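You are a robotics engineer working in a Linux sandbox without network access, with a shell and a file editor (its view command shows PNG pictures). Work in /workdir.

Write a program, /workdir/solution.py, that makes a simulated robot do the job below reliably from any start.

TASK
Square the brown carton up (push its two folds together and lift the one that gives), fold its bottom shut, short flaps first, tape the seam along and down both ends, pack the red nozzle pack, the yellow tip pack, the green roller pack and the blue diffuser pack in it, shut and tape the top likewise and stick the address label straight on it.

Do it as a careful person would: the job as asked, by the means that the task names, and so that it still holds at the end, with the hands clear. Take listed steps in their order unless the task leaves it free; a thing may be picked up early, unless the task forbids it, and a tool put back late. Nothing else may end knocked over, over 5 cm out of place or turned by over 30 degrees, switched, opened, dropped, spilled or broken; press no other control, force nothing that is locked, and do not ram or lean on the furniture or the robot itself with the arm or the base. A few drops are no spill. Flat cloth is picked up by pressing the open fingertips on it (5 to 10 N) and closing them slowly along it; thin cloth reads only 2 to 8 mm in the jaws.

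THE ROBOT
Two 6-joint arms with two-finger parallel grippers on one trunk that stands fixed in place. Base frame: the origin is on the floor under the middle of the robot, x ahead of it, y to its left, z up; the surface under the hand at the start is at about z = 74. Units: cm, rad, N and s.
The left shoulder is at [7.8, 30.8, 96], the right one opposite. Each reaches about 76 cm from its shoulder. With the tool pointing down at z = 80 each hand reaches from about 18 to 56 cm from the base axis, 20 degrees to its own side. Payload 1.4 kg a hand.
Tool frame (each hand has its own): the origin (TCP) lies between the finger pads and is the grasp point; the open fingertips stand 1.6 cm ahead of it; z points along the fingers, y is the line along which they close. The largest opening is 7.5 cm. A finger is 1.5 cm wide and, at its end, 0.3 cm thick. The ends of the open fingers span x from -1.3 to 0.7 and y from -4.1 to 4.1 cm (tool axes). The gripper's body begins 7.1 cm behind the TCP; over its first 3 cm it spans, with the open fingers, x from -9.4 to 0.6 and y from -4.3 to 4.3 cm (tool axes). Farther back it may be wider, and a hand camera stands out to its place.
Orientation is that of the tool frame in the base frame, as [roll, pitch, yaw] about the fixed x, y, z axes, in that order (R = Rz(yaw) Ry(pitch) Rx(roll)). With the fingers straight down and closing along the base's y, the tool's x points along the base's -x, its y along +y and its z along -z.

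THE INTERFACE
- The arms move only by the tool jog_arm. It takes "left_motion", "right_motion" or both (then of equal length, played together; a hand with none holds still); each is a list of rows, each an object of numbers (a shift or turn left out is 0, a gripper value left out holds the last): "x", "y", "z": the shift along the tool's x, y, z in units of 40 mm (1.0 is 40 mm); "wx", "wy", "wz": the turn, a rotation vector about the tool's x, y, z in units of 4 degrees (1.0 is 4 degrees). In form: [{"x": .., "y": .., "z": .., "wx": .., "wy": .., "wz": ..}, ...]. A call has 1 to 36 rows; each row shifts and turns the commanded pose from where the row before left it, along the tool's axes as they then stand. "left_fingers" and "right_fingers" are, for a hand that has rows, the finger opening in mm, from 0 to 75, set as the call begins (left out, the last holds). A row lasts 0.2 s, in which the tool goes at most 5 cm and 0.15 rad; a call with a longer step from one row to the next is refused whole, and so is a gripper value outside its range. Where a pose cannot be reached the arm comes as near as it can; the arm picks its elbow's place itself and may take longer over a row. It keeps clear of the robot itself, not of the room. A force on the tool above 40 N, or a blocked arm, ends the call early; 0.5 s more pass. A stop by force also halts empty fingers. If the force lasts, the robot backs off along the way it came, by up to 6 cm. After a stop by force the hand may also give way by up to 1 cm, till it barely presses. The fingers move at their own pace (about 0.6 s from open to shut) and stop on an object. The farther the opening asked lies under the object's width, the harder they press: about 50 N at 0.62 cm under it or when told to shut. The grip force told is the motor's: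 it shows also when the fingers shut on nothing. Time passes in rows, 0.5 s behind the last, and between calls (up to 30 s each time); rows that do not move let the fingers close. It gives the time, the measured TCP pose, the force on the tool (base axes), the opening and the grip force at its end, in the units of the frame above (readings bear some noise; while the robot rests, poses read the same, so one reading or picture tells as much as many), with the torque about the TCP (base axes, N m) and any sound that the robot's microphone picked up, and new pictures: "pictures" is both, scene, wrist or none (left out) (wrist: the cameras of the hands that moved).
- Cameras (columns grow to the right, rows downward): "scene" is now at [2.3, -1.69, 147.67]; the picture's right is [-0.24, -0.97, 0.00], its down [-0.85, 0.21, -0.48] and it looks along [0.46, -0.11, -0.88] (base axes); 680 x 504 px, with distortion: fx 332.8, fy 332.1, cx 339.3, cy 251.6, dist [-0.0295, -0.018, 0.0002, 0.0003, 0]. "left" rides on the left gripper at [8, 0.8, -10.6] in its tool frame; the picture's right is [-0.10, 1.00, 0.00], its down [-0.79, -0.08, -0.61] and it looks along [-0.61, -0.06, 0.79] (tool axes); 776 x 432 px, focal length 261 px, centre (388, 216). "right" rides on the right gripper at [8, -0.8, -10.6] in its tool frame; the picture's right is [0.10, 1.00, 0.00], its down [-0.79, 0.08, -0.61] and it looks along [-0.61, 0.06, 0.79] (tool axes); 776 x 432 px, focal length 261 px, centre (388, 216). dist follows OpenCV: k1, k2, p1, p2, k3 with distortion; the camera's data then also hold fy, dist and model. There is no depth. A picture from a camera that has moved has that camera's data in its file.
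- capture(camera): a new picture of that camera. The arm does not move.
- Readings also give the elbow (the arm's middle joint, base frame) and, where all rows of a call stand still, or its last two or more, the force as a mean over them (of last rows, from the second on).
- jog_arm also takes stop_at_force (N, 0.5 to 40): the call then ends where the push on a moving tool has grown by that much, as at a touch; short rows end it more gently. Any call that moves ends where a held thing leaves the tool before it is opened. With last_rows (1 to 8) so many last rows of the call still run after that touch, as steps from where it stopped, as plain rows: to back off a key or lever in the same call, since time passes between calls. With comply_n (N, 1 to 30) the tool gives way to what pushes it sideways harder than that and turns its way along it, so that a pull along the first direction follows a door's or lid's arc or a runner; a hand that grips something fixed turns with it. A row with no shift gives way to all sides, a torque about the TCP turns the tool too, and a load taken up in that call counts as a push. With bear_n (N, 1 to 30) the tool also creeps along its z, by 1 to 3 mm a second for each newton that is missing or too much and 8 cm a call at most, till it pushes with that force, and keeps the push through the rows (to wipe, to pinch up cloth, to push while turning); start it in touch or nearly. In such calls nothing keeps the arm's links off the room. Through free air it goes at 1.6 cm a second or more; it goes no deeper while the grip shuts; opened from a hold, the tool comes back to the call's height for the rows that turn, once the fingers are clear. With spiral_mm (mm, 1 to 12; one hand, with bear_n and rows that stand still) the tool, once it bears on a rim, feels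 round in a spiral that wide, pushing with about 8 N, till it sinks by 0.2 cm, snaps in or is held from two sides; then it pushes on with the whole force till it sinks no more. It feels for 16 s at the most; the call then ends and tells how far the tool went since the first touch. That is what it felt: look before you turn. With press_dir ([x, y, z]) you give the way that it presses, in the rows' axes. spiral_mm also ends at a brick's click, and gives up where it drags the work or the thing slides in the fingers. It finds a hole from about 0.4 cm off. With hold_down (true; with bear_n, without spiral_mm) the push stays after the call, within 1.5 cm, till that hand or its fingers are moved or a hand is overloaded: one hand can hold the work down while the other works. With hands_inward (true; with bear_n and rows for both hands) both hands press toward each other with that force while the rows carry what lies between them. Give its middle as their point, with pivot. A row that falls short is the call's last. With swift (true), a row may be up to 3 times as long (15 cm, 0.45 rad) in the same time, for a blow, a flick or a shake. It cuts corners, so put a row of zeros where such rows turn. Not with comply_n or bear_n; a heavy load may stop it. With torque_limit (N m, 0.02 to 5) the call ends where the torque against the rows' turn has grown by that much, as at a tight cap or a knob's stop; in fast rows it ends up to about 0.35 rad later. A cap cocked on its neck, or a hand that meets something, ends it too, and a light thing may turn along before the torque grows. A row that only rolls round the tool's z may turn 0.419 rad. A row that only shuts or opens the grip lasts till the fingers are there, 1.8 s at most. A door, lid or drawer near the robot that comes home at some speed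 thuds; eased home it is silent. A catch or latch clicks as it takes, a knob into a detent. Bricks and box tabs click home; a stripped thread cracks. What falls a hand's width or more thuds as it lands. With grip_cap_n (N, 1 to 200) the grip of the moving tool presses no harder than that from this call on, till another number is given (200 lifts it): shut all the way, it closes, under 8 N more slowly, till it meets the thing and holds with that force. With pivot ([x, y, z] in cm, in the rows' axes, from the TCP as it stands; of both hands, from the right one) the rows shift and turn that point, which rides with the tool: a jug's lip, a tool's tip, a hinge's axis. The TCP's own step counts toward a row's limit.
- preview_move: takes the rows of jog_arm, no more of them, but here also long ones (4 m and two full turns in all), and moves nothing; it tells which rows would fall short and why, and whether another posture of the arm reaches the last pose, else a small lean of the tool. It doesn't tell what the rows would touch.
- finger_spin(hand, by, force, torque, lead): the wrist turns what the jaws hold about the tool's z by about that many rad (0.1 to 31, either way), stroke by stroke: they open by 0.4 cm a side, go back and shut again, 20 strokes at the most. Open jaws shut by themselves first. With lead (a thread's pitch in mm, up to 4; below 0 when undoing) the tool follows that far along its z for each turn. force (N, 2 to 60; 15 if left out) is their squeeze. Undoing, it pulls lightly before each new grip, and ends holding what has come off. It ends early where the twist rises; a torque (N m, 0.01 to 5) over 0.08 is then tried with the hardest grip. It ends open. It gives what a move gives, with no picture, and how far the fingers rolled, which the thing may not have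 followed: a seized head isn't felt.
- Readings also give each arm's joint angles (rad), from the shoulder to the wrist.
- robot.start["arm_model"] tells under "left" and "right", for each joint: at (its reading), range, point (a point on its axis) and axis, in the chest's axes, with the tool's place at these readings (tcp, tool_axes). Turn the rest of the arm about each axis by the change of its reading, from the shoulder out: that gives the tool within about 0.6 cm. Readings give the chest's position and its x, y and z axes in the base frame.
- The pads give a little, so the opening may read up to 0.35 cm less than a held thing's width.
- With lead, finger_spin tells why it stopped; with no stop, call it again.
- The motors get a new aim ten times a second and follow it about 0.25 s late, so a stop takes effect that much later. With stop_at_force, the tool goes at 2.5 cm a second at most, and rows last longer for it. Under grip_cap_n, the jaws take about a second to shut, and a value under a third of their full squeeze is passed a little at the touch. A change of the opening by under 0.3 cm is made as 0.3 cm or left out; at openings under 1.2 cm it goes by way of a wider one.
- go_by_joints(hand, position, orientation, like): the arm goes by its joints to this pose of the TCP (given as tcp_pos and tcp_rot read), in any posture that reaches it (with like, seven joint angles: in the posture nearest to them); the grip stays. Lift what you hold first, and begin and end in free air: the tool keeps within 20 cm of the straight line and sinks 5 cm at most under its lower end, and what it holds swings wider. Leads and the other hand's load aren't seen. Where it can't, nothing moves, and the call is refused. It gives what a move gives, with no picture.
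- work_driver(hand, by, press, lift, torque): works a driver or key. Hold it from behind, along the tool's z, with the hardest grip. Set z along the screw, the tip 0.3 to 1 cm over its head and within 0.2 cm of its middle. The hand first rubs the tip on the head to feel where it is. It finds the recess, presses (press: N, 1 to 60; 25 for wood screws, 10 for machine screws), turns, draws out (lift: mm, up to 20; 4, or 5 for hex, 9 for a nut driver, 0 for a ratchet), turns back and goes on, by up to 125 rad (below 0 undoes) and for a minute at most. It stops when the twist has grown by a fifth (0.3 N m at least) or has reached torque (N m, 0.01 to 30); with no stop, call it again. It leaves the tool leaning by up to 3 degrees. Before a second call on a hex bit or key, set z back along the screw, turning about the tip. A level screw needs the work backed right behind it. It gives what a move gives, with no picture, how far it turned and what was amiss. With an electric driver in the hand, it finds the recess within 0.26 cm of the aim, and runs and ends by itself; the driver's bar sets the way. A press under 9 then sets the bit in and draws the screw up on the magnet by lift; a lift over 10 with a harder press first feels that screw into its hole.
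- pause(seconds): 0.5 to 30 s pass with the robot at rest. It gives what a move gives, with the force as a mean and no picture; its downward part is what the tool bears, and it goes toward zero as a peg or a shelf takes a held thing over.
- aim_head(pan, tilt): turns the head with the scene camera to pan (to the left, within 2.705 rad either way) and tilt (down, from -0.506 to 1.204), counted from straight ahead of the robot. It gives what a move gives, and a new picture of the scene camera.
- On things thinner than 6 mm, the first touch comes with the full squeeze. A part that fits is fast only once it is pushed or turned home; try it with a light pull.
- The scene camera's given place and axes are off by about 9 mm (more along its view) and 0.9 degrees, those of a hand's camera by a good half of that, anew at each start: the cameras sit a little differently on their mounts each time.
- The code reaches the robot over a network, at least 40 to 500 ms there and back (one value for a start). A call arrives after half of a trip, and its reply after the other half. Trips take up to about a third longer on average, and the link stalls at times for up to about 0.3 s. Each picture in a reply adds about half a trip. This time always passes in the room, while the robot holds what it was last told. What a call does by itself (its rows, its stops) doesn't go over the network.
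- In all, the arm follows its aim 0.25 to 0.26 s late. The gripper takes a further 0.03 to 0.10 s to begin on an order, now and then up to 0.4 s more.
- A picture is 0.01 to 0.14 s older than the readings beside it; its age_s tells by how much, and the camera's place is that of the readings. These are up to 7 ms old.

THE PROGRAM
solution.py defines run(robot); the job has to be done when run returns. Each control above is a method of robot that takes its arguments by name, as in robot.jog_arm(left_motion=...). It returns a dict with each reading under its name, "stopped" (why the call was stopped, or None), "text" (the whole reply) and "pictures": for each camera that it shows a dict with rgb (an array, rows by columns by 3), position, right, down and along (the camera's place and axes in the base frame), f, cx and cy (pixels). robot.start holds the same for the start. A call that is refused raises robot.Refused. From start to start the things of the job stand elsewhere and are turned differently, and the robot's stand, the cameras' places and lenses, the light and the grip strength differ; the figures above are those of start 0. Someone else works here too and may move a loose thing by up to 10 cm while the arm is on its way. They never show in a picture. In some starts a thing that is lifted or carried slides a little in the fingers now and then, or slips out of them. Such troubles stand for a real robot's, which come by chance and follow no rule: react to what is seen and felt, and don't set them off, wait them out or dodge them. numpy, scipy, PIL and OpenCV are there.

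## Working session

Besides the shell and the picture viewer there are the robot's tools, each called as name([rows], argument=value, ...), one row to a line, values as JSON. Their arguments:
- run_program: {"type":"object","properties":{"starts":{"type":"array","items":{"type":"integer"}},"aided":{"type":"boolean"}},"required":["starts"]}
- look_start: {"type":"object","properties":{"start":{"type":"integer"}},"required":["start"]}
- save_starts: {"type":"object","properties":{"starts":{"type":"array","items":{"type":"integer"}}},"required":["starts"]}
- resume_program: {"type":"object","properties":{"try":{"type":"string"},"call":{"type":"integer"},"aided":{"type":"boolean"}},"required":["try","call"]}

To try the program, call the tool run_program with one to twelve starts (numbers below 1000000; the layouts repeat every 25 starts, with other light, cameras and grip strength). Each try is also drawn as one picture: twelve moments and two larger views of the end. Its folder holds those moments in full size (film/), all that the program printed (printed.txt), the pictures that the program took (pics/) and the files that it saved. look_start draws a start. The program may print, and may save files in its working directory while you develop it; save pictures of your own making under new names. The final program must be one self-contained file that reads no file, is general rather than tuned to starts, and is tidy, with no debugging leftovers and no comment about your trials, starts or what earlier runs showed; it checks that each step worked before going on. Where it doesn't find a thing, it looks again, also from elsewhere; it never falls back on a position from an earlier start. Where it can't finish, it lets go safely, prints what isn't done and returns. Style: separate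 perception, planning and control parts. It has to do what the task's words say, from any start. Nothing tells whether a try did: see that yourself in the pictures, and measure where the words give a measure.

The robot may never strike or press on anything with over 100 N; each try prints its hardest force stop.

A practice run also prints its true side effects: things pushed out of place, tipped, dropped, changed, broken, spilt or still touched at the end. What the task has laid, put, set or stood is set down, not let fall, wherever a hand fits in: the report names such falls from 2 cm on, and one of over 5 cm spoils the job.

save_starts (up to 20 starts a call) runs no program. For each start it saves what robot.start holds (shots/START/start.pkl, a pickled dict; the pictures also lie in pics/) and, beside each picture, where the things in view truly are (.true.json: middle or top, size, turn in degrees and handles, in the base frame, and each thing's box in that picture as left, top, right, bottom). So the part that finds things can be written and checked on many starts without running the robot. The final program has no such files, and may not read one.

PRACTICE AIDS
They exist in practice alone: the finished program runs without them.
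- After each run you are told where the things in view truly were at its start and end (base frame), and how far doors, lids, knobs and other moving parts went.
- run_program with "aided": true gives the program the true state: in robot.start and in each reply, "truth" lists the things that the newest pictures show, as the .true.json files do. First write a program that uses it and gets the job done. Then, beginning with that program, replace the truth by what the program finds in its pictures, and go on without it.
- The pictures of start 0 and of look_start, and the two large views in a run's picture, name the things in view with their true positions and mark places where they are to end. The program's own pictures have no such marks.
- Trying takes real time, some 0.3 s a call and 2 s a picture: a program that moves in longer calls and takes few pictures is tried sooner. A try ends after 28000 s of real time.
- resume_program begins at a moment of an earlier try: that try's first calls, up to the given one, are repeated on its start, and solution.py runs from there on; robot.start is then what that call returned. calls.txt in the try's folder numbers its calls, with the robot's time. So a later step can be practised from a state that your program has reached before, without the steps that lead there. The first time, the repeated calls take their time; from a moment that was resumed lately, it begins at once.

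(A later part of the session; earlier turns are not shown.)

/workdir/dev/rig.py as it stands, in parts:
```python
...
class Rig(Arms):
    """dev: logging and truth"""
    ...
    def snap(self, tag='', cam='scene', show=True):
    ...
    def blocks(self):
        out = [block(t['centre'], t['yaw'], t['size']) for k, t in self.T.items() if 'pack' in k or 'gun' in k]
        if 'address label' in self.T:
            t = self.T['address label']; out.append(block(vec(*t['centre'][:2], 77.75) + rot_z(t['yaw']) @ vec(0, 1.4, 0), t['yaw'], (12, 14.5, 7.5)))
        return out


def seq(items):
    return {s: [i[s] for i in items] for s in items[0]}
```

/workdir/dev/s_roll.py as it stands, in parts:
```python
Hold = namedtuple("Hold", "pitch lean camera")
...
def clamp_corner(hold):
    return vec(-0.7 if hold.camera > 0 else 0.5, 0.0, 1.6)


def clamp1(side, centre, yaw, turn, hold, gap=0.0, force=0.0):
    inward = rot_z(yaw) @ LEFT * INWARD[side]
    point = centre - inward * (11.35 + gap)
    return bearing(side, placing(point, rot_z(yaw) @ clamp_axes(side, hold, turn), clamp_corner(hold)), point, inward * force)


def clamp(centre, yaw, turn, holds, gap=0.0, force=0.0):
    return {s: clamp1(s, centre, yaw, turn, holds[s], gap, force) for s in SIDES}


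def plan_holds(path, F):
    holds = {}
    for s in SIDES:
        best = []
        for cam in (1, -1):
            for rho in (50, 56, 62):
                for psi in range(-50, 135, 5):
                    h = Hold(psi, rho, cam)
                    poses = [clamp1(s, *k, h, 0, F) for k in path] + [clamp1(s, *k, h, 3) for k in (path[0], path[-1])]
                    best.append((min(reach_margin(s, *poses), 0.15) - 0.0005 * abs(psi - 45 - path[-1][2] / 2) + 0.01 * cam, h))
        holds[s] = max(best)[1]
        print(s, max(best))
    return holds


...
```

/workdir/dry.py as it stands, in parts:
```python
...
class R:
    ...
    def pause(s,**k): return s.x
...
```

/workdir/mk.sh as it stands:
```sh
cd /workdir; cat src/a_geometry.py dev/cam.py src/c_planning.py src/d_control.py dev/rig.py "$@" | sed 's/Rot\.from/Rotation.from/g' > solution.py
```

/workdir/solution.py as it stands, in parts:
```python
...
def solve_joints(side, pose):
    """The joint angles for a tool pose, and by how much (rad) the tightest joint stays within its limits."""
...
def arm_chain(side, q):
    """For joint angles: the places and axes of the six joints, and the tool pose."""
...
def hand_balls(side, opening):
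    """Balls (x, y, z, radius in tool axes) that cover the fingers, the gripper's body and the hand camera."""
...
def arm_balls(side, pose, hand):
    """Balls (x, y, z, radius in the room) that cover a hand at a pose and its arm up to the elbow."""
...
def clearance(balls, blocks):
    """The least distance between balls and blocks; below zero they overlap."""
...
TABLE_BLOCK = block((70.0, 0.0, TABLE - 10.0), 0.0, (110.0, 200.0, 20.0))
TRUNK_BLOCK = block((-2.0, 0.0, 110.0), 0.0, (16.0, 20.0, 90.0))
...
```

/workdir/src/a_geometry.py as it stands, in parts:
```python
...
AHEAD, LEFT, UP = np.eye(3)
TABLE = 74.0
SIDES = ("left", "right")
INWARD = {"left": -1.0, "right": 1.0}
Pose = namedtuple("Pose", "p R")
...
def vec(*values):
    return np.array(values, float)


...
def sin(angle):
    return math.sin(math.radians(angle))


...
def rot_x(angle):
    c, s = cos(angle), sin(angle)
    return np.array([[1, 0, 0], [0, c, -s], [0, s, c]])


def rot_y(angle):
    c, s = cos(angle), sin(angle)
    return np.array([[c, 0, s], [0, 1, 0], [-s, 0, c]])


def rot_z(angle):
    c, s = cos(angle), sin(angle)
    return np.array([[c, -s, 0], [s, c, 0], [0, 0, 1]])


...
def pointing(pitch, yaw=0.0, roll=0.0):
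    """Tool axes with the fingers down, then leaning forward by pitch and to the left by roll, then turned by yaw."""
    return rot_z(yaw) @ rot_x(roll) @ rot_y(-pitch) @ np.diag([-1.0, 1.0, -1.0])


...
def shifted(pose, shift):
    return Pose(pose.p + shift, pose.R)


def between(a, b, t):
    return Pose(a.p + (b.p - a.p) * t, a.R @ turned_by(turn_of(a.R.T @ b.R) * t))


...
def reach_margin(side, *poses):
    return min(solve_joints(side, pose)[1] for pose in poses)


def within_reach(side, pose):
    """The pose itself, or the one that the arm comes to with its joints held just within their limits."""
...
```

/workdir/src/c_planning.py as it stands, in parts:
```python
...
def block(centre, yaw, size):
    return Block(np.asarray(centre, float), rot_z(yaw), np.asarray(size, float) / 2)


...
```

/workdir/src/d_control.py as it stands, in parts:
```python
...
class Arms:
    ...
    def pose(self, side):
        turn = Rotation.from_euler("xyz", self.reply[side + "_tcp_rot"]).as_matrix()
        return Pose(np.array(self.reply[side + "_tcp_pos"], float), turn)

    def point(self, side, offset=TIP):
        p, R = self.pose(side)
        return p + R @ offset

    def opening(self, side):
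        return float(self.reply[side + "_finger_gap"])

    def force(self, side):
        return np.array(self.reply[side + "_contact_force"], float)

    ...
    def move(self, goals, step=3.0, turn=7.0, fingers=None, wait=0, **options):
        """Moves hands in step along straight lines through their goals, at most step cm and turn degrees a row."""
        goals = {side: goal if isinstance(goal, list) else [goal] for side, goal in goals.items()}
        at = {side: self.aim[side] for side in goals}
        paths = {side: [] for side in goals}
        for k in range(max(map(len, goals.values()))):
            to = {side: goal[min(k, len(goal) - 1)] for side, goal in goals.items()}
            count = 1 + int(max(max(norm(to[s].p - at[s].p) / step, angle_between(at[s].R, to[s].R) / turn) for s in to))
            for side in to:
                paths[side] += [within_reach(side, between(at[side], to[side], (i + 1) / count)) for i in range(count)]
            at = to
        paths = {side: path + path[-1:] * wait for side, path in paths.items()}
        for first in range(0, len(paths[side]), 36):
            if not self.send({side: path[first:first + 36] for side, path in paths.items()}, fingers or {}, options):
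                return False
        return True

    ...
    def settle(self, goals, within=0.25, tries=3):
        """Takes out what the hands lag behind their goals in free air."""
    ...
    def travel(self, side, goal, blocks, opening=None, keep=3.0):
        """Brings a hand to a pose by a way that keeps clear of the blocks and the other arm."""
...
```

```bash
cd /workdir && python3 - <<'EOF'
s=open('src/d_control.py').read()
s=s.replace("to = {side: goal[min(k, len(goal) - 1)] for side, goal in goals.items()}","to = {side: within_reach(side, goal[min(k, len(goal) - 1)]) for side, goal in goals.items()}")
s=s.replace("paths[side] += [within_reach(side, between(at[side], to[side], (i + 1) / count)) for i in range(count)]","paths[side] += [between(at[side], to[side], (i + 1) / count) for i in range(count)]")
open('src/d_control.py','w').write(s)
EOF
cat > dev/e13.py <<'EOF'
def run(robot):
    r = Rig(robot)
    r.pause(0.5); r.snap()
    def show(tag):
        c=r.T['brown carton']; Q=rot_z(-yaw)
        print(r.n,tag,c['yaw'],c['tilt'],'th',r.T['left wall']['now'],*[(Q@(vec(*r.T[s+' wall']['centre'])-C)).round(1) for s in SIDES],
              'tips',*[(Q@(r.point(s,clamp_corner(H[s]))-C)).round(1) for s in SIDES],*[(Q@r.force(s)).round(0) for s in SIDES])
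    F=14
    E=vec(42,-3,86.4); over=vec(42,-3,90.6)
    for attempt in range(3):
        c = r.T['brown carton']; C=vec(*c['centre']); C[2]=81.85; yaw=c['yaw']+90
        lift=C+UP*9
        path=[(lift + (over - lift) * t, yaw*(1-t), 90 * (0.1 + 0.9 * t)) for t in np.arange(1, 7) / 6] + [(E, 0, 90)]
        H=plan_holds([(C,yaw,0),(lift,yaw,9)]+path,F)
        for s in SIDES:
            r.travel(s, clamp1(s, C, yaw, 0, H[s], 3), r.blocks() + [block(C,yaw,(25.1,23.5,15.7))], 7.0)
        r.settle(clamp(C, yaw, 0, H, 3))
        r.move(seq([clamp(C,yaw,0,H), clamp(C,yaw,0,H,-0.4,F)]), step=1, turn=3); show(F)
        for dz in (4,5,6,7,8,9):
            r.move(clamp(C+UP*dz,yaw,dz,H,-0.4,F),step=0.8)
            if dz>4: show(dz)
            if abs(r.T['left wall']['now']-92)>4: break
        else: break
        r.move(clamp(C+UP*2,yaw,0,H,-0.4,6),step=1.5); show('down')
        r.move(seq([clamp(C,yaw,0,H), clamp(C,yaw,0,H,3)]), step=1, turn=3); show('off')
    else: return
    for k in path:
        r.move(clamp(*k,H,-0.4,F),step=0.7,turn=3); show(k[2])
    r.move(seq([clamp(*path[-1], H, -0.4), clamp(*path[-1], H, 3)]), step=0.7, turn=3); r.snap()
EOF
./mk.sh dev/s_roll.py dev/e13.py && CARTON=45.3,1.2,-103 ./dry.py 5 27 2>&1 | grep -E '!!|Error|line' | head
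```

```text
(no output)
```

resume_program(try="027_start5", call=70, aided=true)

```text
start 5: the program ran to its end; ended at 199 s after 29 calls; force stops 0; side effects: none; picture: runs/035_start5/film.png
truly, at the start (base frame, cm): brown carton middle [43.0, -13.4, 74.2], turned -96.0 degrees; red nozzle pack middle [39.0, 21.1, 75.5], turned -96.0 degrees; brown carton inside top [38.5, -13.0, 81.8], turned -96.0 degrees; yellow tip pack middle [34.0, 10.4, 75.4], turned -117.0 degrees; green roller pack middle [51.1, 8.7, 75.6], turned 92.0 degrees; blue diffuser pack middle [47.7, 25.8, 75.5], turned -115.0 degrees; address label middle [67.2, 13.6, 81.5], turned -99.0 degrees; brown carton left bottom flap middle [34.9, -9.1, 74.8], turned to 0.0 degrees (shut 90.0, open 0.0); brown carton front bottom flap middle [34.1, -12.5, 74.2], turned to 0.0 degrees (shut 90.0, open 0.0); brown carton left wall middle [43.3, -9.9, 74.8], turned to 2.0 degrees (shut 90.0, open 0.0); brown carton back bottom flap middle [32.7, -27.5, 75.1], turned to 0.0 degrees (shut 90.0, open 0.0); brown carton back wall middle [41.5, -28.3, 75.1], turned to 178.0 degrees (shut 90.0, open 0.0); brown carton left top flap middle [51.8, -10.7, 74.8], turned to 0.0 degrees (shut 90.0, open 0.0); brown carton front top flap middle [51.8, -14.3, 74.2], turned to 0.0 degrees (shut 90.0, open 0.0); brown carton back top flap middle [50.4, -29.2, 75.1], turned to 0.0 degrees (shut 90.0, open 0.0); red tape gun middle [56.8, -42.5, 76.9], turned 15.0 degrees
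truly, at the end (base frame, cm): brown carton middle [43.1, 1.0, 74.2], turned -108.0 degrees; yellow tip pack middle [56.4, 33.8, 75.4], turned 4.0 degrees; green roller pack middle [36.5, 44.6, 75.6], turned -177.0 degrees; blue diffuser pack middle [55.5, 44.7, 75.5], turned -175.0 degrees; address label middle [67.2, 13.6, 81.5], turned -99.0 degrees; brown carton right wall middle [39.6, -10.0, 81.9], turned to 87.3 degrees (shut 90.0, open 0.0); brown carton left wall middle [46.3, 11.3, 81.9], turned to 87.3 degrees (shut 90.0, open 0.0); brown carton right bottom flap middle [31.5, -7.4, 81.8], turned to -0.0 degrees (shut 90.0, open 0.0); brown carton left bottom flap middle [38.2, 13.8, 81.9], turned to 1.4 degrees (shut 90.0, open 0.0); brown carton right top flap middle [47.7, -12.5, 81.8], turned to -0.0 degrees (shut 90.0, open 0.0); brown carton left top flap middle [54.4, 8.8, 81.9], turned to -0.0 degrees (shut 90.0, open 0.0); brown carton back wall middle [42.9, 0.4, 89.5], turned to 92.7 degrees (shut 90.0, open 0.0); brown carton back bottom flap middle [34.4, 3.0, 89.5], turned to 0.3 degrees (shut 90.0, open 0.0); brown carton front bottom flap middle [34.6, 3.7, 74.2], turned to 0.7 degrees (shut 90.0, open 0.0); brown carton back top flap middle [51.3, -2.3, 89.5], turned to 0.0 degrees (shut 90.0, open 0.0); label feeder middle [69.8, 13.2, 77.7], turned -99.0 degrees
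truly, parts that move: brown carton left bottom flap turns from 90 (shut) to 0 (open) degrees: 0 at the start, 0 to 5.3 on the way, 1.4 at the end; brown carton front bottom flap turns from 90 (shut) to 0 (open) degrees: 0 at the start, 0 to 0.7 on the way, 0.7 at the end; brown carton left wall turns from 90 (shut) to 0 (open) degrees: 2 at the start, 2 to 111.8 on the way, 87.3 at the end; brown carton back bottom flap turns from 90 (shut) to 0 (open) degrees: 0 at the start, 0 to 0.3 on the way, 0.3 at the end; brown carton back wall turns from 90 (shut) to 0 (open) degrees: 178 at the start, 68.2 to 178 on the way, 92.7 at the end; brown carton left top flap turns from 90 (shut) to 0 (open) degrees: 0 at the start, 0 to 0 on the way, -0 at the end; brown carton front top flap turns from 90 (shut) to 0 (open) degrees: 0 at the start, 0 to 1.2 on the way, 1.2 at the end; brown carton back top flap turns from 90 (shut) to 0 (open) degrees: 0 at the start, 0 to 0 on the way, 0 at the end
103.0, 0) th=87
left (0.1525, Hold(pitch=75, lean=56, camera=1))
right (np.float64(0.022713284234450036), Hold(pitch=55, lean=62, camera=-1))
8 14 -102.0 0 th 92.1 [-0.5 11.4  0.1] [ -0.  -11.    0.1] tips [-0.7 10.5  0.4] [ -0.4 -11.    0.4] [ 0. 14. -1.] [ -1. -14.   1.]
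10 5 -104.0 6 th 93.5 [-0.3 11.3  4.7] [ -0.4 -11.    4.5] tips [-0.3 10.6  5.1] [ -0.7 -11.    4.9] [ 0. 11. -4.] [  1. -12.  -4.]
11 6 -110.0 16 th 111.8 [-0.6 10.4  6.1] [ -3.1 -10.9   0.1] tips [-0.7  9.8  6.3] [ -1.2 -10.4   6. ] [ 2.  8. -1.] [ 0. -8. -4.]
12 down -109.0 4 th 101.0 [-0.5 11.5  1.6] [ -2.9 -10.7  -0. ] tips [-0.4 10.9  1.7] [ -1.  -10.6   4.5] [1. 5. 1.] [-1. -6.  6.]
13 off -108.0 0 th 87.3 [-0.8 10.4  0.1] [ -2.6 -11.9   0.1] tips [-0.3 14.3 -0.1] [  0.1 -14.6  -0. ] [-0. -1. -0.] [-1. -1.  1.]
left (0.1525, Hold(pitch=75, lean=50, camera=1))
right (np.float64(-0.09980468712953725), Hold(pitch=50, lean=62, camera=-1))
!! unreachable #15 right 15 16 -0.04 [ 0.04  0.9   2.68 -1.57  0.79  1.89]
!! unreachable #16 right 0 1 -0.0 [ 0.05  0.9   2.68 -1.54  0.8   1.9 ]
!! unreachable #17 right 0 1 -0.01 [ 0.05  0.89  2.68 -1.55  0.81  1.9 ]
!! unreachable #18 right 0 1 -0.01 [ 0.06  0.89  2.68 -1.55  0.82  1.9 ]
!! unreachable #19 right 1 2 -0.07 [ 0.21  0.89  2.6  -1.6   0.85  1.96]
19 14 -108.0 0 th 93.1 [-0.4 11.2 -0. ] [ -0.3 -11.1   0.1] tips [-0.5 10.4  0.6] [ -0.2 -11.2  -0.2] [-2. 13.  4.] [ -2. -13.   1.]
21 down -109.0 4 th 98.0 [-0.3 11.5  1.5] [ -0.6 -10.8   0.1] tips [-0.4 11.   1.9] [ -0.5 -10.8   4.3] [-1.  5.  0.] [-2. -6.  5.]
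!! unreachable #22 right 1 2 -0.04 [ 0.04  0.9   2.68 -1.57  0.79  1.89]
22 off -108.0 0 th 87.3 [-0.2 10.8  0.1] [ -0.2 -11.6   0.1] tips [-0.4 14.5 -0.1] [ -0.2 -14.4  -0.3] [-0.  0. -1.] [-0.  2.  0.]
left (0.1525, Hold(pitch=75, lean=50, camera=1))
right (np.float64(-0.10728433242697141), Hold(pitch=50, lean=56, camera=-1))
!! unreachable #24 right 1 2 -0.02 [ 0.09  0.83  2.76 -1.55  0.93  1.89]
!! unreachable #26 right 1 2 -0.05 [ 0.26  0.82  2.67 -1.58  0.97  1.96]
26 14 -107.0 0 th 92.6 [-0.4 11.3  0.1] [ -0.1 -11.1   0.1] tips [-0.7 10.5  0.3] [ -0.2 -11.1  -0.3] [-2. 12.  3.] [  1. -13.  -1.]
28 down -109.0 4 th 98.4 [-0.2 11.2  1.7] [ -0.6 -11.    0.1] tips [-0.5 10.7  1.9] [ -0.5 -11.    2.5] [-1.  6.  1.] [-0. -6. -0.]
!! unreachable #29 right 1 2 -0.02 [ 0.09  0.83  2.76 -1.55  0.93  1.89]
29 off -108.0 0 th 87.3 [-0.3 10.5  0.1] [ -0.1 -11.8   0.1] tips [-0.4 14.4 -0.1] [ -0.  -14.7  -0.4] [ 0. -2. -2.] [ 1. -0.  0.]
```

```bash
cd /workdir && sed -i 's/def plan_holds(path, F):/def plan_holds(path, F, cams=(1, -1)):/; s/for cam in (1, -1):/for cam in cams:/' dev/s_roll.py && cat > dev/e13.py <<'EOF'
def run(robot):
    r = Rig(robot)
    r.pause(0.5); r.snap()
    def show(tag):
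        c=r.T['brown carton']; Q=rot_z(-yaw)
        print(r.n,tag,c['yaw'],c['tilt'],'th',r.T['left wall']['now'],*[(Q@(vec(*r.T[s+' wall']['centre'])-C)).round(1) for s in SIDES],
              'tips',*[(Q@(r.point(s,clamp_corner(H[s]))-C)).round(1) for s in SIDES],*[(Q@r.force(s)).round(0) for s in SIDES])
    F=12
    c = r.T['brown carton']; C=vec(*c['centre']); C[2]=81.85; yaw=c['yaw']+90
    H={'left':Hold(65,62,1),'right':Hold(55,62,-1)}
    for s in SIDES:
        r.travel(s, clamp1(s, C, yaw, 0, H[s], 3), r.blocks() + [block(C,yaw,(25.1,23.5,15.7))], 7.0)
    r.settle(clamp(C, yaw, 0, H, 3))
    r.move(seq([clamp(C,yaw,0,H), clamp(C,yaw,0,H,-0.4,F)]), step=1, turn=3)
    D=vec(47,-3,81.85)
    r.move(seq([clamp(C+UP,yaw,0,H,-0.4,F), clamp(D+UP,0,0,H,-0.4,F), clamp(D,0,0,H,-0.4,F),clamp(D,0,0,H,-0.4),clamp(D,0,0,H,4)]), step=0.8, turn=3); show('moved')
    E=vec(42,-3,86.4); over=vec(42,-3,90.6)
    c = r.T['brown carton']; C=vec(*c['centre']); C[2]=81.85; yaw=c['yaw']+90
    if c['centre'][1]>1: C=D; yaw=0
    lift=C+UP*9
    path=[(lift + (over - lift) * t, yaw*(1-t), 90 * (0.1 + 0.9 * t)) for t in np.arange(1, 7) / 6] + [(E, 0, 90)]
    H=plan_holds([(C,yaw,0),(lift,yaw,9)]+path,F,(1,))
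    for s in SIDES:
        r.travel(s, clamp1(s, C, yaw, 0, H[s], 3), r.blocks() + [block(C,yaw,(25.1,23.5,15.7))], 7.0)
    r.settle(clamp(C, yaw, 0, H, 3))
    r.move(seq([clamp(C,yaw,0,H), clamp(C,yaw,0,H,-0.4,F)]), step=1, turn=3); show(F)
    for dz in (2,4,5,6,7,8,9):
        r.move(clamp(C+UP*dz,yaw,dz,H,-0.4,F),step=0.8)
        show(dz)
        if abs(r.T['left wall']['now']-91)>9: return
    for k in path:
        r.move(clamp(*k,H,-0.4,F),step=0.7,turn=3); show(k[2])
    r.move(seq([clamp(*path[-1], H, -0.4), clamp(*path[-1], H, 3)]), step=0.7, turn=3); r.snap()
EOF
./mk.sh dev/s_roll.py dev/e13.py && CARTON=45.3,1.2,-103 ./dry.py 5 27 2>&1 | grep -E '!!|Error|line|Hold' | head
```

```text
left (0.14500000000000002, Hold(pitch=60, lean=62, camera=1))
right (np.float64(0.113824899931175), Hold(pitch=65, lean=62, camera=1))
```

resume_program(try="027_start5", call=70, aided=true)

```text
start 5: the program ran to its end; ended at 199 s after 27 calls; force stops 0; side effects: pk carton back is still touched; picture: runs/036_start5/film.png
truly, at the start (base frame, cm): brown carton middle [43.0, -13.4, 74.2], turned -96.0 degrees; red nozzle pack middle [39.0, 21.1, 75.5], turned -96.0 degrees; brown carton inside top [38.5, -13.0, 81.8], turned -96.0 degrees; yellow tip pack middle [34.0, 10.4, 75.4], turned -117.0 degrees; green roller pack middle [51.1, 8.7, 75.6], turned 92.0 degrees; blue diffuser pack middle [47.7, 25.8, 75.5], turned -115.0 degrees; address label middle [67.2, 13.6, 81.5], turned -99.0 degrees; brown carton left bottom flap middle [34.9, -9.1, 74.8], turned to 0.0 degrees (shut 90.0, open 0.0); brown carton front bottom flap middle [34.1, -12.5, 74.2], turned to 0.0 degrees (shut 90.0, open 0.0); brown carton left wall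 middle [43.3, -9.9, 74.8], turned to 2.0 degrees (shut 90.0, open 0.0); brown carton back bottom flap middle [32.7, -27.5, 75.1], turned to 0.0 degrees (shut 90.0, open 0.0); brown carton back wall middle [41.5, -28.3, 75.1], turned to 178.0 degrees (shut 90.0, open 0.0); brown carton left top flap middle [51.8, -10.7, 74.8], turned to 0.0 degrees (shut 90.0, open 0.0); brown carton front top flap middle [51.8, -14.3, 74.2], turned to 0.0 degrees (shut 90.0, open 0.0); brown carton back top flap middle [50.4, -29.2, 75.1], turned to 0.0 degrees (shut 90.0, open 0.0); red tape gun middle [56.8, -42.5, 76.9], turned 15.0 degrees
truly, at the end (base frame, cm): brown carton middle [40.1, 4.2, 74.6], turned -85.0 degrees; red nozzle pack middle [46.7, 44.9, 75.5], turned 2.0 degrees; yellow tip pack middle [56.4, 34.1, 75.4], turned -1.0 degrees; green roller pack middle [36.5, 44.6, 75.6], turned -177.0 degrees; blue diffuser pack middle [55.5, 44.7, 75.5], turned -175.0 degrees; address label middle [67.2, 13.6, 81.5], turned -99.0 degrees; brown carton back wall middle [41.5, 4.4, 89.9], turned to 90.1 degrees (shut 90.0, open 0.0); brown carton back top flap middle [50.3, 5.2, 89.1], turned to 0.1 degrees (shut 90.0, open 0.0); brown carton left wall middle [39.8, 15.4, 82.3], turned to 90.0 degrees (shut 90.0, open 0.0); brown carton back bottom flap middle [32.7, 3.5, 90.7], turned to 0.1 degrees (shut 90.0, open 0.0); brown carton right wall middle [41.9, -6.8, 82.3], turned to 90.0 degrees (shut 90.0, open 0.0); brown carton left top flap middle [48.2, 16.2, 81.5], turned to 0.1 degrees (shut 90.0, open 0.0); brown carton left bottom flap middle [31.4, 14.6, 83.1], turned to -0.0 degrees (shut 90.0, open 0.0); brown carton right bottom flap middle [33.5, -7.6, 83.1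], turned to 1.3 degrees (shut 90.0, open 0.0); brown carton right top flap middle [50.3, -6.1, 81.5], turned to -0.3 degrees (shut 90.0, open 0.0); brown carton front top flap middle [49.0, 5.1, 74.2], turned to 5.3 degrees (shut 90.0, open 0.0)
truly, parts that move: brown carton left bottom flap turns from 90 (shut) to 0 (open) degrees: 0 at the start, 0 to 0 on the way, -0 at the end; brown carton front bottom flap turns from 90 (shut) to 0 (open) degrees: 0 at the start, 0 to 0.1 on the way, 0.1 at the end; brown carton left wall turns from 90 (shut) to 0 (open) degrees: 2 at the start, 2 to 92.1 on the way, 90 at the end; brown carton back bottom flap turns from 90 (shut) to 0 (open) degrees: 0 at the start, 0 to 0.1 on the way, 0.1 at the end; brown carton back wall turns from 90 (shut) to 0 (open) degrees: 178 at the start, 87.9 to 178 on the way, 90.1 at the end; brown carton left top flap turns from 90 (shut) to 0 (open) degrees: 0 at the start, 0 to 0.2 on the way, 0.1 at the end; brown carton front top flap turns from 90 (shut) to 0 (open) degrees: 0 at the start, 0 to 5.3 on the way, 5.3 at the end; brown carton back top flap turns from 90 (shut) to 0 (open) degrees: 0 at the start, 0 to 0.1 on the way, 0.1 at the end
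  #2  ([45.3, 1.2, 74.2], -103.0, 0) th=87
8 moved -92.0 0 th 87.3 [0.5 7.1 0.1] [  5.  -14.9   0.1] tips [-1.  11.3 -0. ] [  6.1 -18.8  -0.1] [ 1. -1.  0.] [-2.  2. -1.]
left (0.1475, Hold(pitch=65, lean=62, camera=1))
right (np.float64(0.113824899931175), Hold(pitch=65, lean=62, camera=1))
11 12 -92.0 0 th 92.0 [-0.3 11.4  0.1] [ -0.2 -11.    0.1] tips [-0.6 10.6  0.3] [ -0.5 -10.8   0.4] [-2. 11.  1.] [ -1. -11.   0.]
12 2 -92.0 3 th 91.9 [-0.3 11.4  1.5] [ -0.3 -10.9   1.6] tips [-0.5 10.7  1.9] [ -0.6 -10.8   2.1] [ 1. 11. -4.] [  1. -10.  -3.]
13 4 -92.0 5 th 91.3 [-0.2 11.4  3.2] [ -0.4 -10.9   3.5] tips [-0.4 10.7  3.6] [ -0.6 -10.8   4. ] [-0. 10. -4.] [  0. -10.  -2.]
14 5 -92.0 6 th 91.2 [-0.3 11.4  4.2] [ -0.4 -10.9   4.5] tips [-0.5 10.7  4.5] [ -0.6 -10.8   5. ] [ 0.  9. -5.] [ -0. -10.  -1.]
15 6 -92.0 7 th 91.1 [-0.3 11.4  5.1] [ -0.4 -10.9   5.5] tips [-0.4 10.7  5.4] [ -0.5 -10.8   6. ] [-0. 10. -2.] [  1. -10.  -1.]
16 7 -93.0 8 th 92.1 [-0.2 11.4  6.4] [ -0.5 -10.9   6.5] tips [-0.3 10.7  6.7] [ -0.6 -10.8   7. ] [ 1. 10. -2.] [ -1. -11.  -2.]
17 8 -92.0 9 th 91.7 [-0.3 11.5  7.2] [ -0.4 -10.9   7.4] tips [-0.5 10.8  7.6] [ -0.5 -10.8   7.8] [ 0.  9. -4.] [ -0. -10.  -1.]
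18 9 -93.0 10 th 91.3 [-0.3 11.6  8.1] [ -0.5 -10.8   8.5] tips [-0.5 10.9  8.5] [ -0.7 -10.6   9. ] [-3. 11. -1.] [  1. -12.  -1.]
19 22.5 -76.0 30 th 47.6 [-6.6 10.3 -0.1] [-1.2 -8.3 11. ] tips [-3.6  8.1  9.6] [-1.6 -8.8 11.1] [-3.  3.  0.] [ 1. -4. -1.]
20 36.0 -79.0 31 th 49.0 [-7.3 10.9 -0.1] [-2.9 -7.8 11.2] tips [-4.   7.5 11.3] [-3.7 -8.2 10.9] [-4.  1.  0.] [-1. -1.  0.]
21 49.50000000000001 -85.0 0 th 74.1 [-8.5 15.9 -0.2] [-5.6 -6.3 -0.3] tips [-4.7  7.3 11.4] [-4.2 -7.9 11.1] [-1.  0.  0.] [-2.  0. -0.]
22 62.99999999999999 -85.0 0 th 74.1 [-8.5 15.9 -0.2] [-5.6 -6.3 -0.3] tips [-5.1  7.4 11.3] [-4.7 -7.8 11.2] [-2. -2. -0.] [-4.  1. -0.]
23 76.5 -85.0 0 th 74.1 [-8.5 15.9 -0.2] [-5.6 -6.3 -0.3] tips [-5.6  7.5 11.2] [-4.9 -7.9 11.2] [-5. -1.  1.] [ 2. -1.  0.]
24 90.0 -85.0 0 th 74.1 [-8.5 15.9 -0.2] [-5.6 -6.3 -0.3] tips [-6.2  7.5 11.1] [-5.2 -8.1 10.9] [-5. -1. -0.] [-2.  1.  1.]
25 90 -85.0 1 th 70.4 [-8.2 15.4 -0.2] [-5.4 -6.7 -0.3] tips [-5.7  6.8  9.8] [-4.3 -8.5  8.9] [-1.  1.  6.] [-3. -4.  8.]
  #27  ([40.1, 4.2, 74.6], -85.0, 5) fT=5 th=90 rB=1
```

```bash
cd /workdir && cat > /tmp/a.py <<'EOF'
exec(open('/workdir/src/a_geometry.py').read())
def rng(s,p,yaw=0,lean=0):
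    ok=[ps for ps in range(-60,100,5) if reach_margin(s,Pose(p,rot_z(yaw)@rot_y(-ps)@rot_x(lean*INWARD[s])@pointing(0)))>0.04]
    return (min(ok),max(ok)) if ok else None
for y0 in (0,-8):
  print('box y',y0)
  for z in (80,83,86,90,94,96.5,98.5):
    print(z,*['x%d:%s/%s'%(x,rng('left',vec(x,y0+11.2,z)),rng('right',vec(x,y0-11.2,z))) for x in (30,34,38,42,46)])
EOF
python3 /tmp/a.py | tr -d ' ' | sed 's/x/  x/g'; cat dev/list.py | head -20; python3 dev/list.py
```

```text
bo  xy0
80  x30:(-40,75)/(-40,75)  x34:(-30,75)/(-30,75)  x38:(-25,75)/(-25,75)  x42:(-15,75)/(-15,75)  x46:(-10,75)/(-10,75)
83  x30:(-35,75)/(-35,75)  x34:(-30,75)/(-30,75)  x38:(-20,75)/(-20,75)  x42:(-15,80)/(-15,80)  x46:(-5,80)/(-5,80)
86  x30:(-30,80)/(-30,80)  x34:(-25,80)/(-25,80)  x38:(-20,80)/(-20,80)  x42:(-10,80)/(-10,80)  x46:(-5,85)/(-5,85)
90  x30:(-25,85)/(-25,85)  x34:(-20,85)/(-20,85)  x38:(-15,85)/(-15,85)  x42:(-5,85)/(-5,85)  x46:(0,85)/(0,85)
94  x30:(-15,90)/(-15,90)  x34:(-10,90)/(-10,90)  x38:(-5,90)/(-5,90)  x42:(0,90)/(0,90)  x46:(5,90)/(5,90)
96.5  x30:(-10,90)/(-10,90)  x34:(-5,90)/(-5,90)  x38:(0,90)/(0,90)  x42:(5,90)/(5,90)  x46:(10,95)/(10,95)
98.5  x30:(-5,90)/(-5,90)  x34:(0,95)/(0,95)  x38:(5,95)/(5,95)  x42:(5,95)/(5,95)  x46:(10,95)/(10,95)
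bo  xy-8
80  x30:(-35,80)/(-45,55)  x34:(-25,80)/(-35,65)  x38:(-20,80)/(-30,65)  x42:(-10,80)/(-20,70)  x46:(0,85)/(-15,70)
83  x30:(-30,85)/(-40,55)  x34:(-25,80)/(-35,65)  x38:(-15,80)/(-25,70)  x42:(-5,85)/(-20,75)  x46:(0,85)/(-10,75)
86  x30:(-25,85)/(-35,60)  x34:(-20,85)/(-30,65)  x38:(-10,85)/(-20,75)  x42:(-5,85)/(-15,75)  x46:(5,85)/(-10,80)
90  x30:(-20,85)/(-30,70)  x34:(-15,85)/(-20,70)  x38:(-5,85)/(-15,80)  x42:(0,90)/(-10,80)  x46:(10,90)/(-5,85)
94  x30:(-10,90)/(-20,75)  x34:(-5,90)/(-15,80)  x38:(0,90)/(-10,90)  x42:(5,90)/(-5,90)  x46:(15,95)/(0,90)
96.5  x30:(-5,90)/(-15,80)  x34:(0,90)/(-10,85)  x38:(5,90)/(-5,90)  x42:(10,95)/(0,90)  x46:(15,95)/(5,95)
98.5  x30:(0,90)/(-10,85)  x34:(5,90)/(-5,85)  x38:(10,95)/(0,95)  x42:(15,95)/(5,95)  x46:(20,95)/(10,95)
from off import *
for s in range(25):
    T=truth(s); c=T['brown carton']; C0=np.array(c['centre']); Rc=rot_z(c['yaw']+90)
    out='%2d c(%.0f,%.0f) %4.0f '%(s,C0[0],C0[1],c['yaw']+90)
    for k in T:
        if 'pack' in k or 'label' in k or 'gun' in k or 'dispenser' in k:
            p=np.array(T[k]['centre']); 
            out+=' %s(%.0f,%.0f)'%(k[0] if 'pack' in k else k.split()[-1][:3],p[0],p[1])
            if 'pack' not in k: out+='%.0f'%T[k]['yaw']
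    print(out)
 0 c(44,-23)   18  r(43,-4) y(39,8) g(62,5) b(54,15) lab(74,-7)-87
 1 c(52,-12)    0  r(39,6) y(55,20) g(54,3) b(39,28) lab(69,13)-90 fee(72,13)-90
 2 c(46,-16)   21  r(37,8) y(47,4) g(46,16) b(57,10) lab(68,3)-77
 3 c(39,-20)   10  r(55,-4) y(34,-1) g(42,-2) b(46,17) lab(67,5)-67
 4 c(41,-7)   -3  r(61,-1) y(42,14) g(31,12) b(47,25) lab(59,13)-90 fee(62,13)-90
 5 c(43,-13)   -6  r(39,21) y(34,10) g(51,9) b(48,26) lab(67,14)-99 gun(57,-42)15
 6 c(44,-28)   15  r(40,-6) y(49,20) g(52,-3) b(58,7) lab(70,1)-124
 7 c(47,-26)   79  r(39,-2) y(37,19) g(52,21) b(46,9) lab(62,2)-108
 8 c(54,-21)  -14  r(50,2) y(42,15) g(67,19) b(41,5) lab(70,-2)-72
 9 c(49,-24)    2  r(43,-3) y(59,-2) g(70,-3) b(43,23) lab(58,15)-103
10 c(49,-13)    7  r(39,16) y(34,29) g(53,6) b(39,7) lab(53,20)-79
11 c(47,-24)   91  r(30,-8) y(51,9) g(33,4) b(41,6) lab(60,-2)-111
12 c(51,-15)   33  r(41,10) y(44,27) g(54,25) b(54,10) lab(74,4)-77
13 c(43,-13)   26  r(50,7) y(37,24) g(49,28) b(56,19) lab(68,6)-106
14 c(49,-19)   11  r(37,16) y(48,12) g(67,-15) b(35,-2) lab(66,7)-77
15 c(38,-25)   42  r(36,-4) y(31,18) g(40,6) b(44,15) lab(60,-5)-54 fee(62,-3)-54
16 c(49,-18)   21  r(50,4) y(44,15) g(68,2) b(56,16) lab(67,21)-104 fee(70,20)-104
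17 c(52,-18)    0  r(43,24) y(62,0) g(54,17) b(69,-9) lab(69,8)-90
18 c(46,-6)    5  r(41,12) y(50,12) g(60,5) b(50,24) lab(72,15)-66 fee(74,16)-66
19 c(44,-10)    2  r(45,7) y(48,27) g(45,18) b(67,-4) lab(64,25)-81
20 c(52,-18)    0  r(40,14) y(58,22) g(47,4) b(50,23) lab(69,8)-90
21 c(46,-22)    0  r(39,-2) y(63,-8) g(42,19) b(53,15) lab(64,3)-90
22 c(33,-8)   12  r(31,12) y(42,14) g(49,24) b(35,36) lab(66,15)-113 fee(68,14)-113
23 c(46,-28)    0  r(35,6) y(50,11) g(43,-11) b(62,-17) lab(64,-2)-90
24 c(41,-13)   25  r(44,15) y(34,21) g(43,5) b(46,24) lab(66,9)-51 fee(68,11)-51
```

```bash
cd /workdir && cat > dev/s_pinch.py <<'EOF'


PINCH = vec(-9.2, 11.15, 2.0)


def tube_at(edge, yaw, turn):
    """Pose of the tube that rests on its far lower edge, turned up by so much."""
    R = rot_z(yaw) @ rot_y(turn)
    return Pose(edge - R @ vec(12.55, 0, -7.85), R)


def pinch(side, tube, pitch, back=0.0):
    R = tube.R @ pointing(pitch)
    return Pose(tube.p + tube.R @ (PINCH * vec(1, -INWARD[side], 1)) - R[:, 2] * back, R)


def carton_line(r, tag):
    c = r.T['brown carton']
    print(r.n, tag, c['centre'], c['yaw'], c['tilt'], 'th', r.T['left wall']['now'], ' '.join('%s=%.0f' % (k[0] + k.split()[1][0].upper(), r.T[k]['now']) for k in sorted(r.T) if 'flap' in k and abs(r.T[k]['now']) > 1.5),
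          *[(r.pose(s).p.round(1), r.opening(s), r.force(s).round(0)) for s in SIDES] if 0 else [x for s in SIDES for x in (r.pose(s).p.round(1), r.opening(s), r.force(s).round(0))])


def pinch_roll(r, C, yaw, E, eyaw):
    start = Pose(C, rot_z(yaw))
    def way(t, turn):
        tube = tube_at(vec(0, 0, TABLE), yaw + (eyaw - yaw) * t, turn)
        a = start.p + start.R @ (PINCH * (1, 0, 1))
        last = tube_at(E - rot_z(eyaw) @ vec(7.85, 0, 0), eyaw, end)
        b = last.p + last.R @ (PINCH * (1, 0, 1))
        here = tube.p + tube.R @ (PINCH * (1, 0, 1))
        d = a + (b - a) * t - here; d[2] = 0.8 * math.sin(math.pi * t) ** 0.5 if 0 < t < 1 else 0
        return shifted(tube, d)
    for end in range(90, 50, -2):
        path = [way(t, end * t) for t in np.linspace(0, 1, 13)]
        P = {s: max((reach_margin(s, *[pinch(s, k, p) for k in path], pinch(s, start, p, 4)), p) for p in range(55, 86)) for s in SIDES}
        if min(P[s][0] for s in SIDES) > 0.02: break
    print(end, P)
    at = lambda tube, back=0: {s: pinch(s, tube, P[s][1], back) for s in SIDES}
    for s in SIDES:
        r.travel(s, at(start, 6.5)[s], r.blocks() + [block(C, yaw, (25.1, 23.5, 15.7))], 5.0)
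    r.move(at(start), step=1.5); r.settle(at(start)); r.snap(show=False); carton_line(r, 'at')
    r.move(at(start), fingers={'left': 0, 'right': 0}, wait=4); carton_line(r, 'shut')
    for a in range(1, 13, 3):
        r.move(seq([at(k) for k in path[a:a + 3]]), step=1.5, turn=4); r.snap(show=False); carton_line(r, a)
    r.move(at(path[-1]), fingers={'left': 4, 'right': 4}, wait=6); r.snap(show=False); carton_line(r, 'open')
EOF
cat > dev/e14.py <<'EOF'
def run(robot):
    r = Rig(robot)
    r.pause(0.5); r.snap()
    c = r.T['brown carton']; C=vec(*c['centre']); C[2]=81.85; yaw=c['yaw']+90
    pinch_roll(r,C,yaw,vec(42,-2,74),0)
EOF
./mk.sh dev/s_pinch.py dev/e14.py && CARTON=45.3,1.2,-103 ./dry.py 5 27 2>&1 | cut -c1-200 | head -20
```

```text
  #2  ([45.3, 1.2, 74.2], -103.0, 0) th=87
74 {'left': (np.float64(0.048395154516264416), 74), 'right': (np.float64(0.1916841471269657), 78)}
Traceback (most recent call last):
  File "/workdir/./dry.py", line 40, in <module>
    g={}; exec(open('/workdir/solution.py').read(),g); g['run'](R())
                                                       ~~~~~~~~^^^^^
  File "<string>", line 513, in run
  File "<string>", line 503, in pinch_roll
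  File "<string>", line 387, in travel
Trouble: no free way for the left hand
```

```bash
cd /workdir && cat > /tmp/a.py <<'EOF'
exec(open('/workdir/solution.py').read())
C=vec(45.3,1.2,81.85); st=Pose(C,rot_z(-13))
for s,p in (('left',74),('right',78),('left',65),('right',70)):
  for back in (0,4,6.5):
    P=pinch(s,st,p,back); b=arm_balls(s,P,hand_balls(s,7)); q,m=solve_joints(s,P)
    print(s,p,back,P.p,q,round(m,2),[round(clearance(b,[k]),1) for k in (TABLE_BLOCK,TRUNK_BLOCK,block(C,-13,(25.1,23.5,15.7)))], arm_chain(s,q)[0][2:5].round(0).tolist())
EOF
python3 /tmp/a.py
```

```text
left 74 0 [38.84 14.13 83.85] [ 0.6   0.43  2.86 -1.43  1.93  0.11] 0.11 [np.float64(3.0), np.float64(12.6), np.float64(-4.4)] [[17.0, 23.0, 120.0], [19.0, 21.0, 95.0], [24.0, 17.0, 93.0]]
left 74 4 [35.1  15.   84.95] [ 0.67  0.31  3.01 -1.44  2.    0.13] 0.05 [np.float64(4.1), np.float64(11.7), np.float64(-1.2)] [[14.0, 24.0, 121.0], [15.0, 23.0, 96.0], [21.0, 18.0, 94.0]]
left 74 6.5 [32.76 15.54 85.64] [ 0.73  0.2   3.09 -1.4   2.06  0.15] -0.03 [np.float64(4.8), np.float64(11.3), np.float64(1.2)] [[11.0, 25.0, 122.0], [13.0, 24.0, 97.0], [18.0, 19.0, 94.0]]
right 78 0 [33.83 -7.59 83.85] [ 1.11  0.45  2.53 -0.66  2.83  0.72] 0.28 [np.float64(2.1), np.float64(4.9), np.float64(-4.4)] [[12.0, -18.0, 120.0], [16.0, -9.0, 97.0], [19.0, -4.0, 92.0]]
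right 78 4 [30.02 -6.71 84.68] [ 1.24  0.38  2.45 -0.12  2.91  1.13] 0.2 [np.float64(2.9), np.float64(2.4), np.float64(-1.1)] [[10.0, -19.0, 121.0], [14.0, -6.0, 99.0], [15.0, -3.0, 92.0]]
right 78 6.5 [27.63 -6.16 85.2 ] [1.33 0.4  2.33 0.36 2.93 1.51] 0.18 [np.float64(3.4), np.float64(0.8), np.float64(1.3)] [[9.0, -18.0, 120.0], [13.0, -3.0, 100.0], [13.0, -3.0, 93.0]]
left 65 0 [38.84 14.13 83.85] [ 0.57  0.23  2.78 -0.98  1.88  0.15] 0.27 [np.float64(5.1), np.float64(12.8), np.float64(-4.4)] [[13.0, 26.0, 122.0], [20.0, 21.0, 98.0], [26.0, 17.0, 95.0]]
left 65 4 [35.31 14.95 85.54] [ 0.63  0.02  2.9  -0.87  1.94  0.18] 0.16 [np.float64(6.8), np.float64(12.1), np.float64(-1.5)] [[8.0, 29.0, 122.0], [17.0, 22.0, 100.0], [22.0, 18.0, 97.0]]
left 65 6.5 [33.1  15.46 86.6 ] [ 0.68 -0.16  2.96 -0.75  1.98  0.2 ] 0.1 [np.float64(7.8), np.float64(11.5), np.float64(0.8)] [[4.0, 31.0, 122.0], [15.0, 23.0, 101.0], [20.0, 18.0, 98.0]]
right 70 0 [33.83 -7.59 83.85] [ 1.07  0.35  2.46 -0.31  2.7   0.88] 0.41 [np.float64(3.9), np.float64(5.6), np.float64(-4.4)] [[11.0, -20.0, 121.0], [18.0, -8.0, 100.0], [20.0, -4.0, 94.0]]
right 70 4 [30.17 -6.75 85.22] [1.2  0.29 2.4  0.07 2.76 1.16] 0.34 [np.float64(5.2), np.float64(3.4), np.float64(-1.3)] [[9.0, -21.0, 121.0], [15.0, -6.0, 102.0], [16.0, -4.0, 95.0]]
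right 70 6.5 [27.88 -6.22 86.07] [1.28 0.28 2.33 0.35 2.79 1.38] 0.32 [np.float64(6.1), np.float64(1.9), np.float64(1.0)] [[9.0, -21.0, 121.0], [14.0, -4.0, 103.0], [14.0, -3.0, 96.0]]
```

```bash
cd /workdir && sed -i 's/pinch(s, start, p, 4))/pinch(s, start, p, 6.5))/' dev/s_pinch.py && ./mk.sh dev/s_pinch.py dev/e14.py && CARTON=45.3,1.2,-103 ./dry.py 5 27 2>&1 | cut -c1-200 | head -20
```

```text
  #2  ([45.3, 1.2, 74.2], -103.0, 0) th=87
70 {'left': (np.float64(0.04698507025683485), 68), 'right': (np.float64(0.22867129550706844), 75)}
7 at [45.3, 1.2, 74.2] -103.0 0 th 87.3  [38.8 14.1 83.9] 5.0 [-1. -1.  1.] [33.8 -7.6 83.8] 5.0 [-0.  0. -0.]
8 shut [45.3, 1.2, 74.2] -103.0 0 th 87.3  [38.8 14.1 83.9] 0.0 [-1. -1.  1.] [33.8 -7.6 83.8] 0.0 [-0.  0. -0.]
10 1 [45.3, 1.2, 74.2] -103.0 0 th 87.3  [38.1 12.9 90.6] 0.0 [-1. -1.  1.] [34.4 -9.  90.6] 0.0 [-0.  0. -0.]
12 4 [45.3, 1.2, 74.2] -103.0 0 th 87.3  [37.4 11.7 95.3] 0.0 [-1. -1.  1.] [ 34.9 -10.4  95.3] 0.0 [-0.  0. -0.]
14 7 [45.3, 1.2, 74.2] -103.0 0 th 87.3  [36.7 10.4 97.9] 0.0 [-1. -1.  1.] [ 35.4 -11.8  97.9] 0.0 [-0.  0. -0.]
16 10 [45.3, 1.2, 74.2] -103.0 0 th 87.3  [36.   9.2 97.8] 0.0 [-1. -1.  1.] [ 36.  -13.2  97.8] 0.0 [-0.  0. -0.]
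18 open [45.3, 1.2, 74.2] -103.0 0 th 87.3  [36.   9.2 97.8] 4.0 [-1. -1.  1.] [ 36.  -13.2  97.8] 4.0 [-0.  0. -0.]
```

```bash
cd /workdir && sed -i 's/    R = tube.R @ pointing(pitch)/    R = tube.R @ pointing(pitch - 1.5 * back)/' dev/s_pinch.py && ./mk.sh dev/s_pinch.py dev/e14.py && CARTON=45.3,1.2,-103 ./dry.py 5 27 2>&1 | cut -c1-200 | grep -v '^[0-9]* [0-9a-z]* \[45'
```

```text
  #2  ([45.3, 1.2, 74.2], -103.0, 0) th=87
74 {'left': (np.float64(0.058978159850896494), 74), 'right': (np.float64(0.23599162861359124), 81)}
```

resume_program(try="027_start5", call=70, aided=true)

```text
start 5: the program crashed; ended at 159 s after 5 calls; force stops 0; side effects: none; picture: runs/037_start5/film.png
truly, at the start (base frame, cm): brown carton middle [43.0, -13.4, 74.2], turned -96.0 degrees; red nozzle pack middle [39.0, 21.1, 75.5], turned -96.0 degrees; brown carton inside top [38.5, -13.0, 81.8], turned -96.0 degrees; yellow tip pack middle [34.0, 10.4, 75.4], turned -117.0 degrees; green roller pack middle [51.1, 8.7, 75.6], turned 92.0 degrees; blue diffuser pack middle [47.7, 25.8, 75.5], turned -115.0 degrees; address label middle [67.2, 13.6, 81.5], turned -99.0 degrees; brown carton left bottom flap middle [34.9, -9.1, 74.8], turned to 0.0 degrees (shut 90.0, open 0.0); brown carton front bottom flap middle [34.1, -12.5, 74.2], turned to 0.0 degrees (shut 90.0, open 0.0); brown carton left wall middle [43.3, -9.9, 74.8], turned to 2.0 degrees (shut 90.0, open 0.0); brown carton back bottom flap middle [32.7, -27.5, 75.1], turned to 0.0 degrees (shut 90.0, open 0.0); brown carton back wall middle [41.5, -28.3, 75.1], turned to 178.0 degrees (shut 90.0, open 0.0); brown carton left top flap middle [51.8, -10.7, 74.8], turned to 0.0 degrees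 (shut 90.0, open 0.0); brown carton front top flap middle [51.8, -14.3, 74.2], turned to 0.0 degrees (shut 90.0, open 0.0); brown carton back top flap middle [50.4, -29.2, 75.1], turned to 0.0 degrees (shut 90.0, open 0.0); red tape gun middle [56.8, -42.5, 76.9], turned 15.0 degrees
truly, at the end (base frame, cm): brown carton middle [45.3, 1.2, 74.2], turned -103.0 degrees; red nozzle pack middle [46.7, 44.9, 75.5], turned 2.0 degrees; brown carton inside top [40.9, 2.1, 81.8], turned -103.0 degrees; yellow tip pack middle [56.4, 33.8, 75.4], turned 4.0 degrees; green roller pack middle [36.5, 44.6, 75.6], turned -177.0 degrees; blue diffuser pack middle [55.5, 44.7, 75.5], turned -175.0 degrees; address label middle [67.2, 13.6, 81.5], turned -99.0 degrees; brown carton left bottom flap middle [39.4, 13.6, 81.9], turned to -0.0 degrees (shut 90.0, open 0.0); brown carton right bottom flap middle [34.4, -8.2, 81.8], turned to -0.0 degrees (shut 90.0, open 0.0); brown carton back bottom flap middle [36.4, 2.5, 89.5], turned to 0.0 degrees (shut 90.0, open 0.0); brown carton left wall middle [47.7, 11.7, 81.9], turned to 87.3 degrees (shut 90.0, open 0.0); brown carton front bottom flap middle [36.6, 3.1, 74.2], turned to 0.1 degrees (shut 90.0, open 0.0); brown carton right wall middle [42.7, -10.1, 81.9], turned to 87.3 degrees (shut 90.0, open 0.0); brown carton back wall middle [45.1, 0.5, 89.5], turned to 92.7 degrees (shut 90.0, open 0.0); brown carton left top flap middle [55.9, 9.9, 81.9], turned to -0.0 degrees (shut 90.0, open 0.0); brown carton right top flap middle [51.0, -12.0, 81.8], turned to -0.0 degrees (shut 90.0, open 0.0)
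truly, parts that move: brown carton left bottom flap turns from 90 (shut) to 0 (open) degrees: 0 at the start, 0 to 0 on the way, -0 at the end; brown carton front bottom flap turns from 90 (shut) to 0 (open) degrees: 0 at the start, 0 to 0.1 on the way, 0.1 at the end; brown carton left wall turns from 90 (shut) to 0 (open) degrees: 2 at the start, 2 to 87.3 on the way, 87.3 at the end; brown carton back bottom flap turns from 90 (shut) to 0 (open) degrees: 0 at the start, 0 to 0 on the way, 0 at the end; brown carton back wall turns from 90 (shut) to 0 (open) degrees: 178 at the start, 92.7 to 178 on the way, 92.7 at the end; brown carton left top flap turns from 90 (shut) to 0 (open) degrees: 0 at the start, 0 to 0 on the way, -0 at the end; brown carton front top flap turns from 90 (shut) to 0 (open) degrees: 0 at the start, 0 to 0 on the way, 0 at the end; brown carton back top flap turns from 90 (shut) to 0 (open) degrees: 0 at the start, 0 to 0 on the way, 0 at the end
  #2  ([45.3, 1.2, 74.2], -103.0, 0) th=87
74 {'left': (np.float64(0.058978159850896494), 74), 'right': (np.float64(0.23599162861359124), 81)}
#5 NOT WHOLE None time_s: 159.0
left_tcp_pos: [32.94, 15.73, 86.62]
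left_tcp_rot: [-3.14, 1.115, 2.913]
left_contact_force: [-0.1, 0.8, 0.5]
left_wrist_torque: [0.01, 0.03, -0.02]
left_finger_gap: 4.96
left_grasp_force: 0.0
left_joint angles: [0.668, -0.188, 0.0, 2.951, -0.696, 1.962, 0.204]
left_elbow: [3.7, 31.79, 
Traceback (most recent call last):
  File "solution.py", line 513, in run
    pinch_roll(r,C,yaw,vec(42,-2,74),0)
    ~~~~~~~~~~^^^^^^^^^^^^^^^^^^^^^^^^^
  File "solution.py", line 503, in pinch_roll
    r.travel(s, at(start, 6.5)[s], r.blocks() + [block(C, yaw, (25.1, 23.5, 15.7))], 5.0)
    ~~~~~~~~^^^^^^^^^^^^^^^^^^^^^^^^^^^^^^^^^^^^^^^^^^^^^^^^^^^^^^^^^^^^^^^^^^^^^^^^^^^^^
  File "solution.py", line 389, in travel
    raise Trouble(f"the {side} hand was stopped on its way")
<run_path>.Trouble: the right hand was stopped on its way
```

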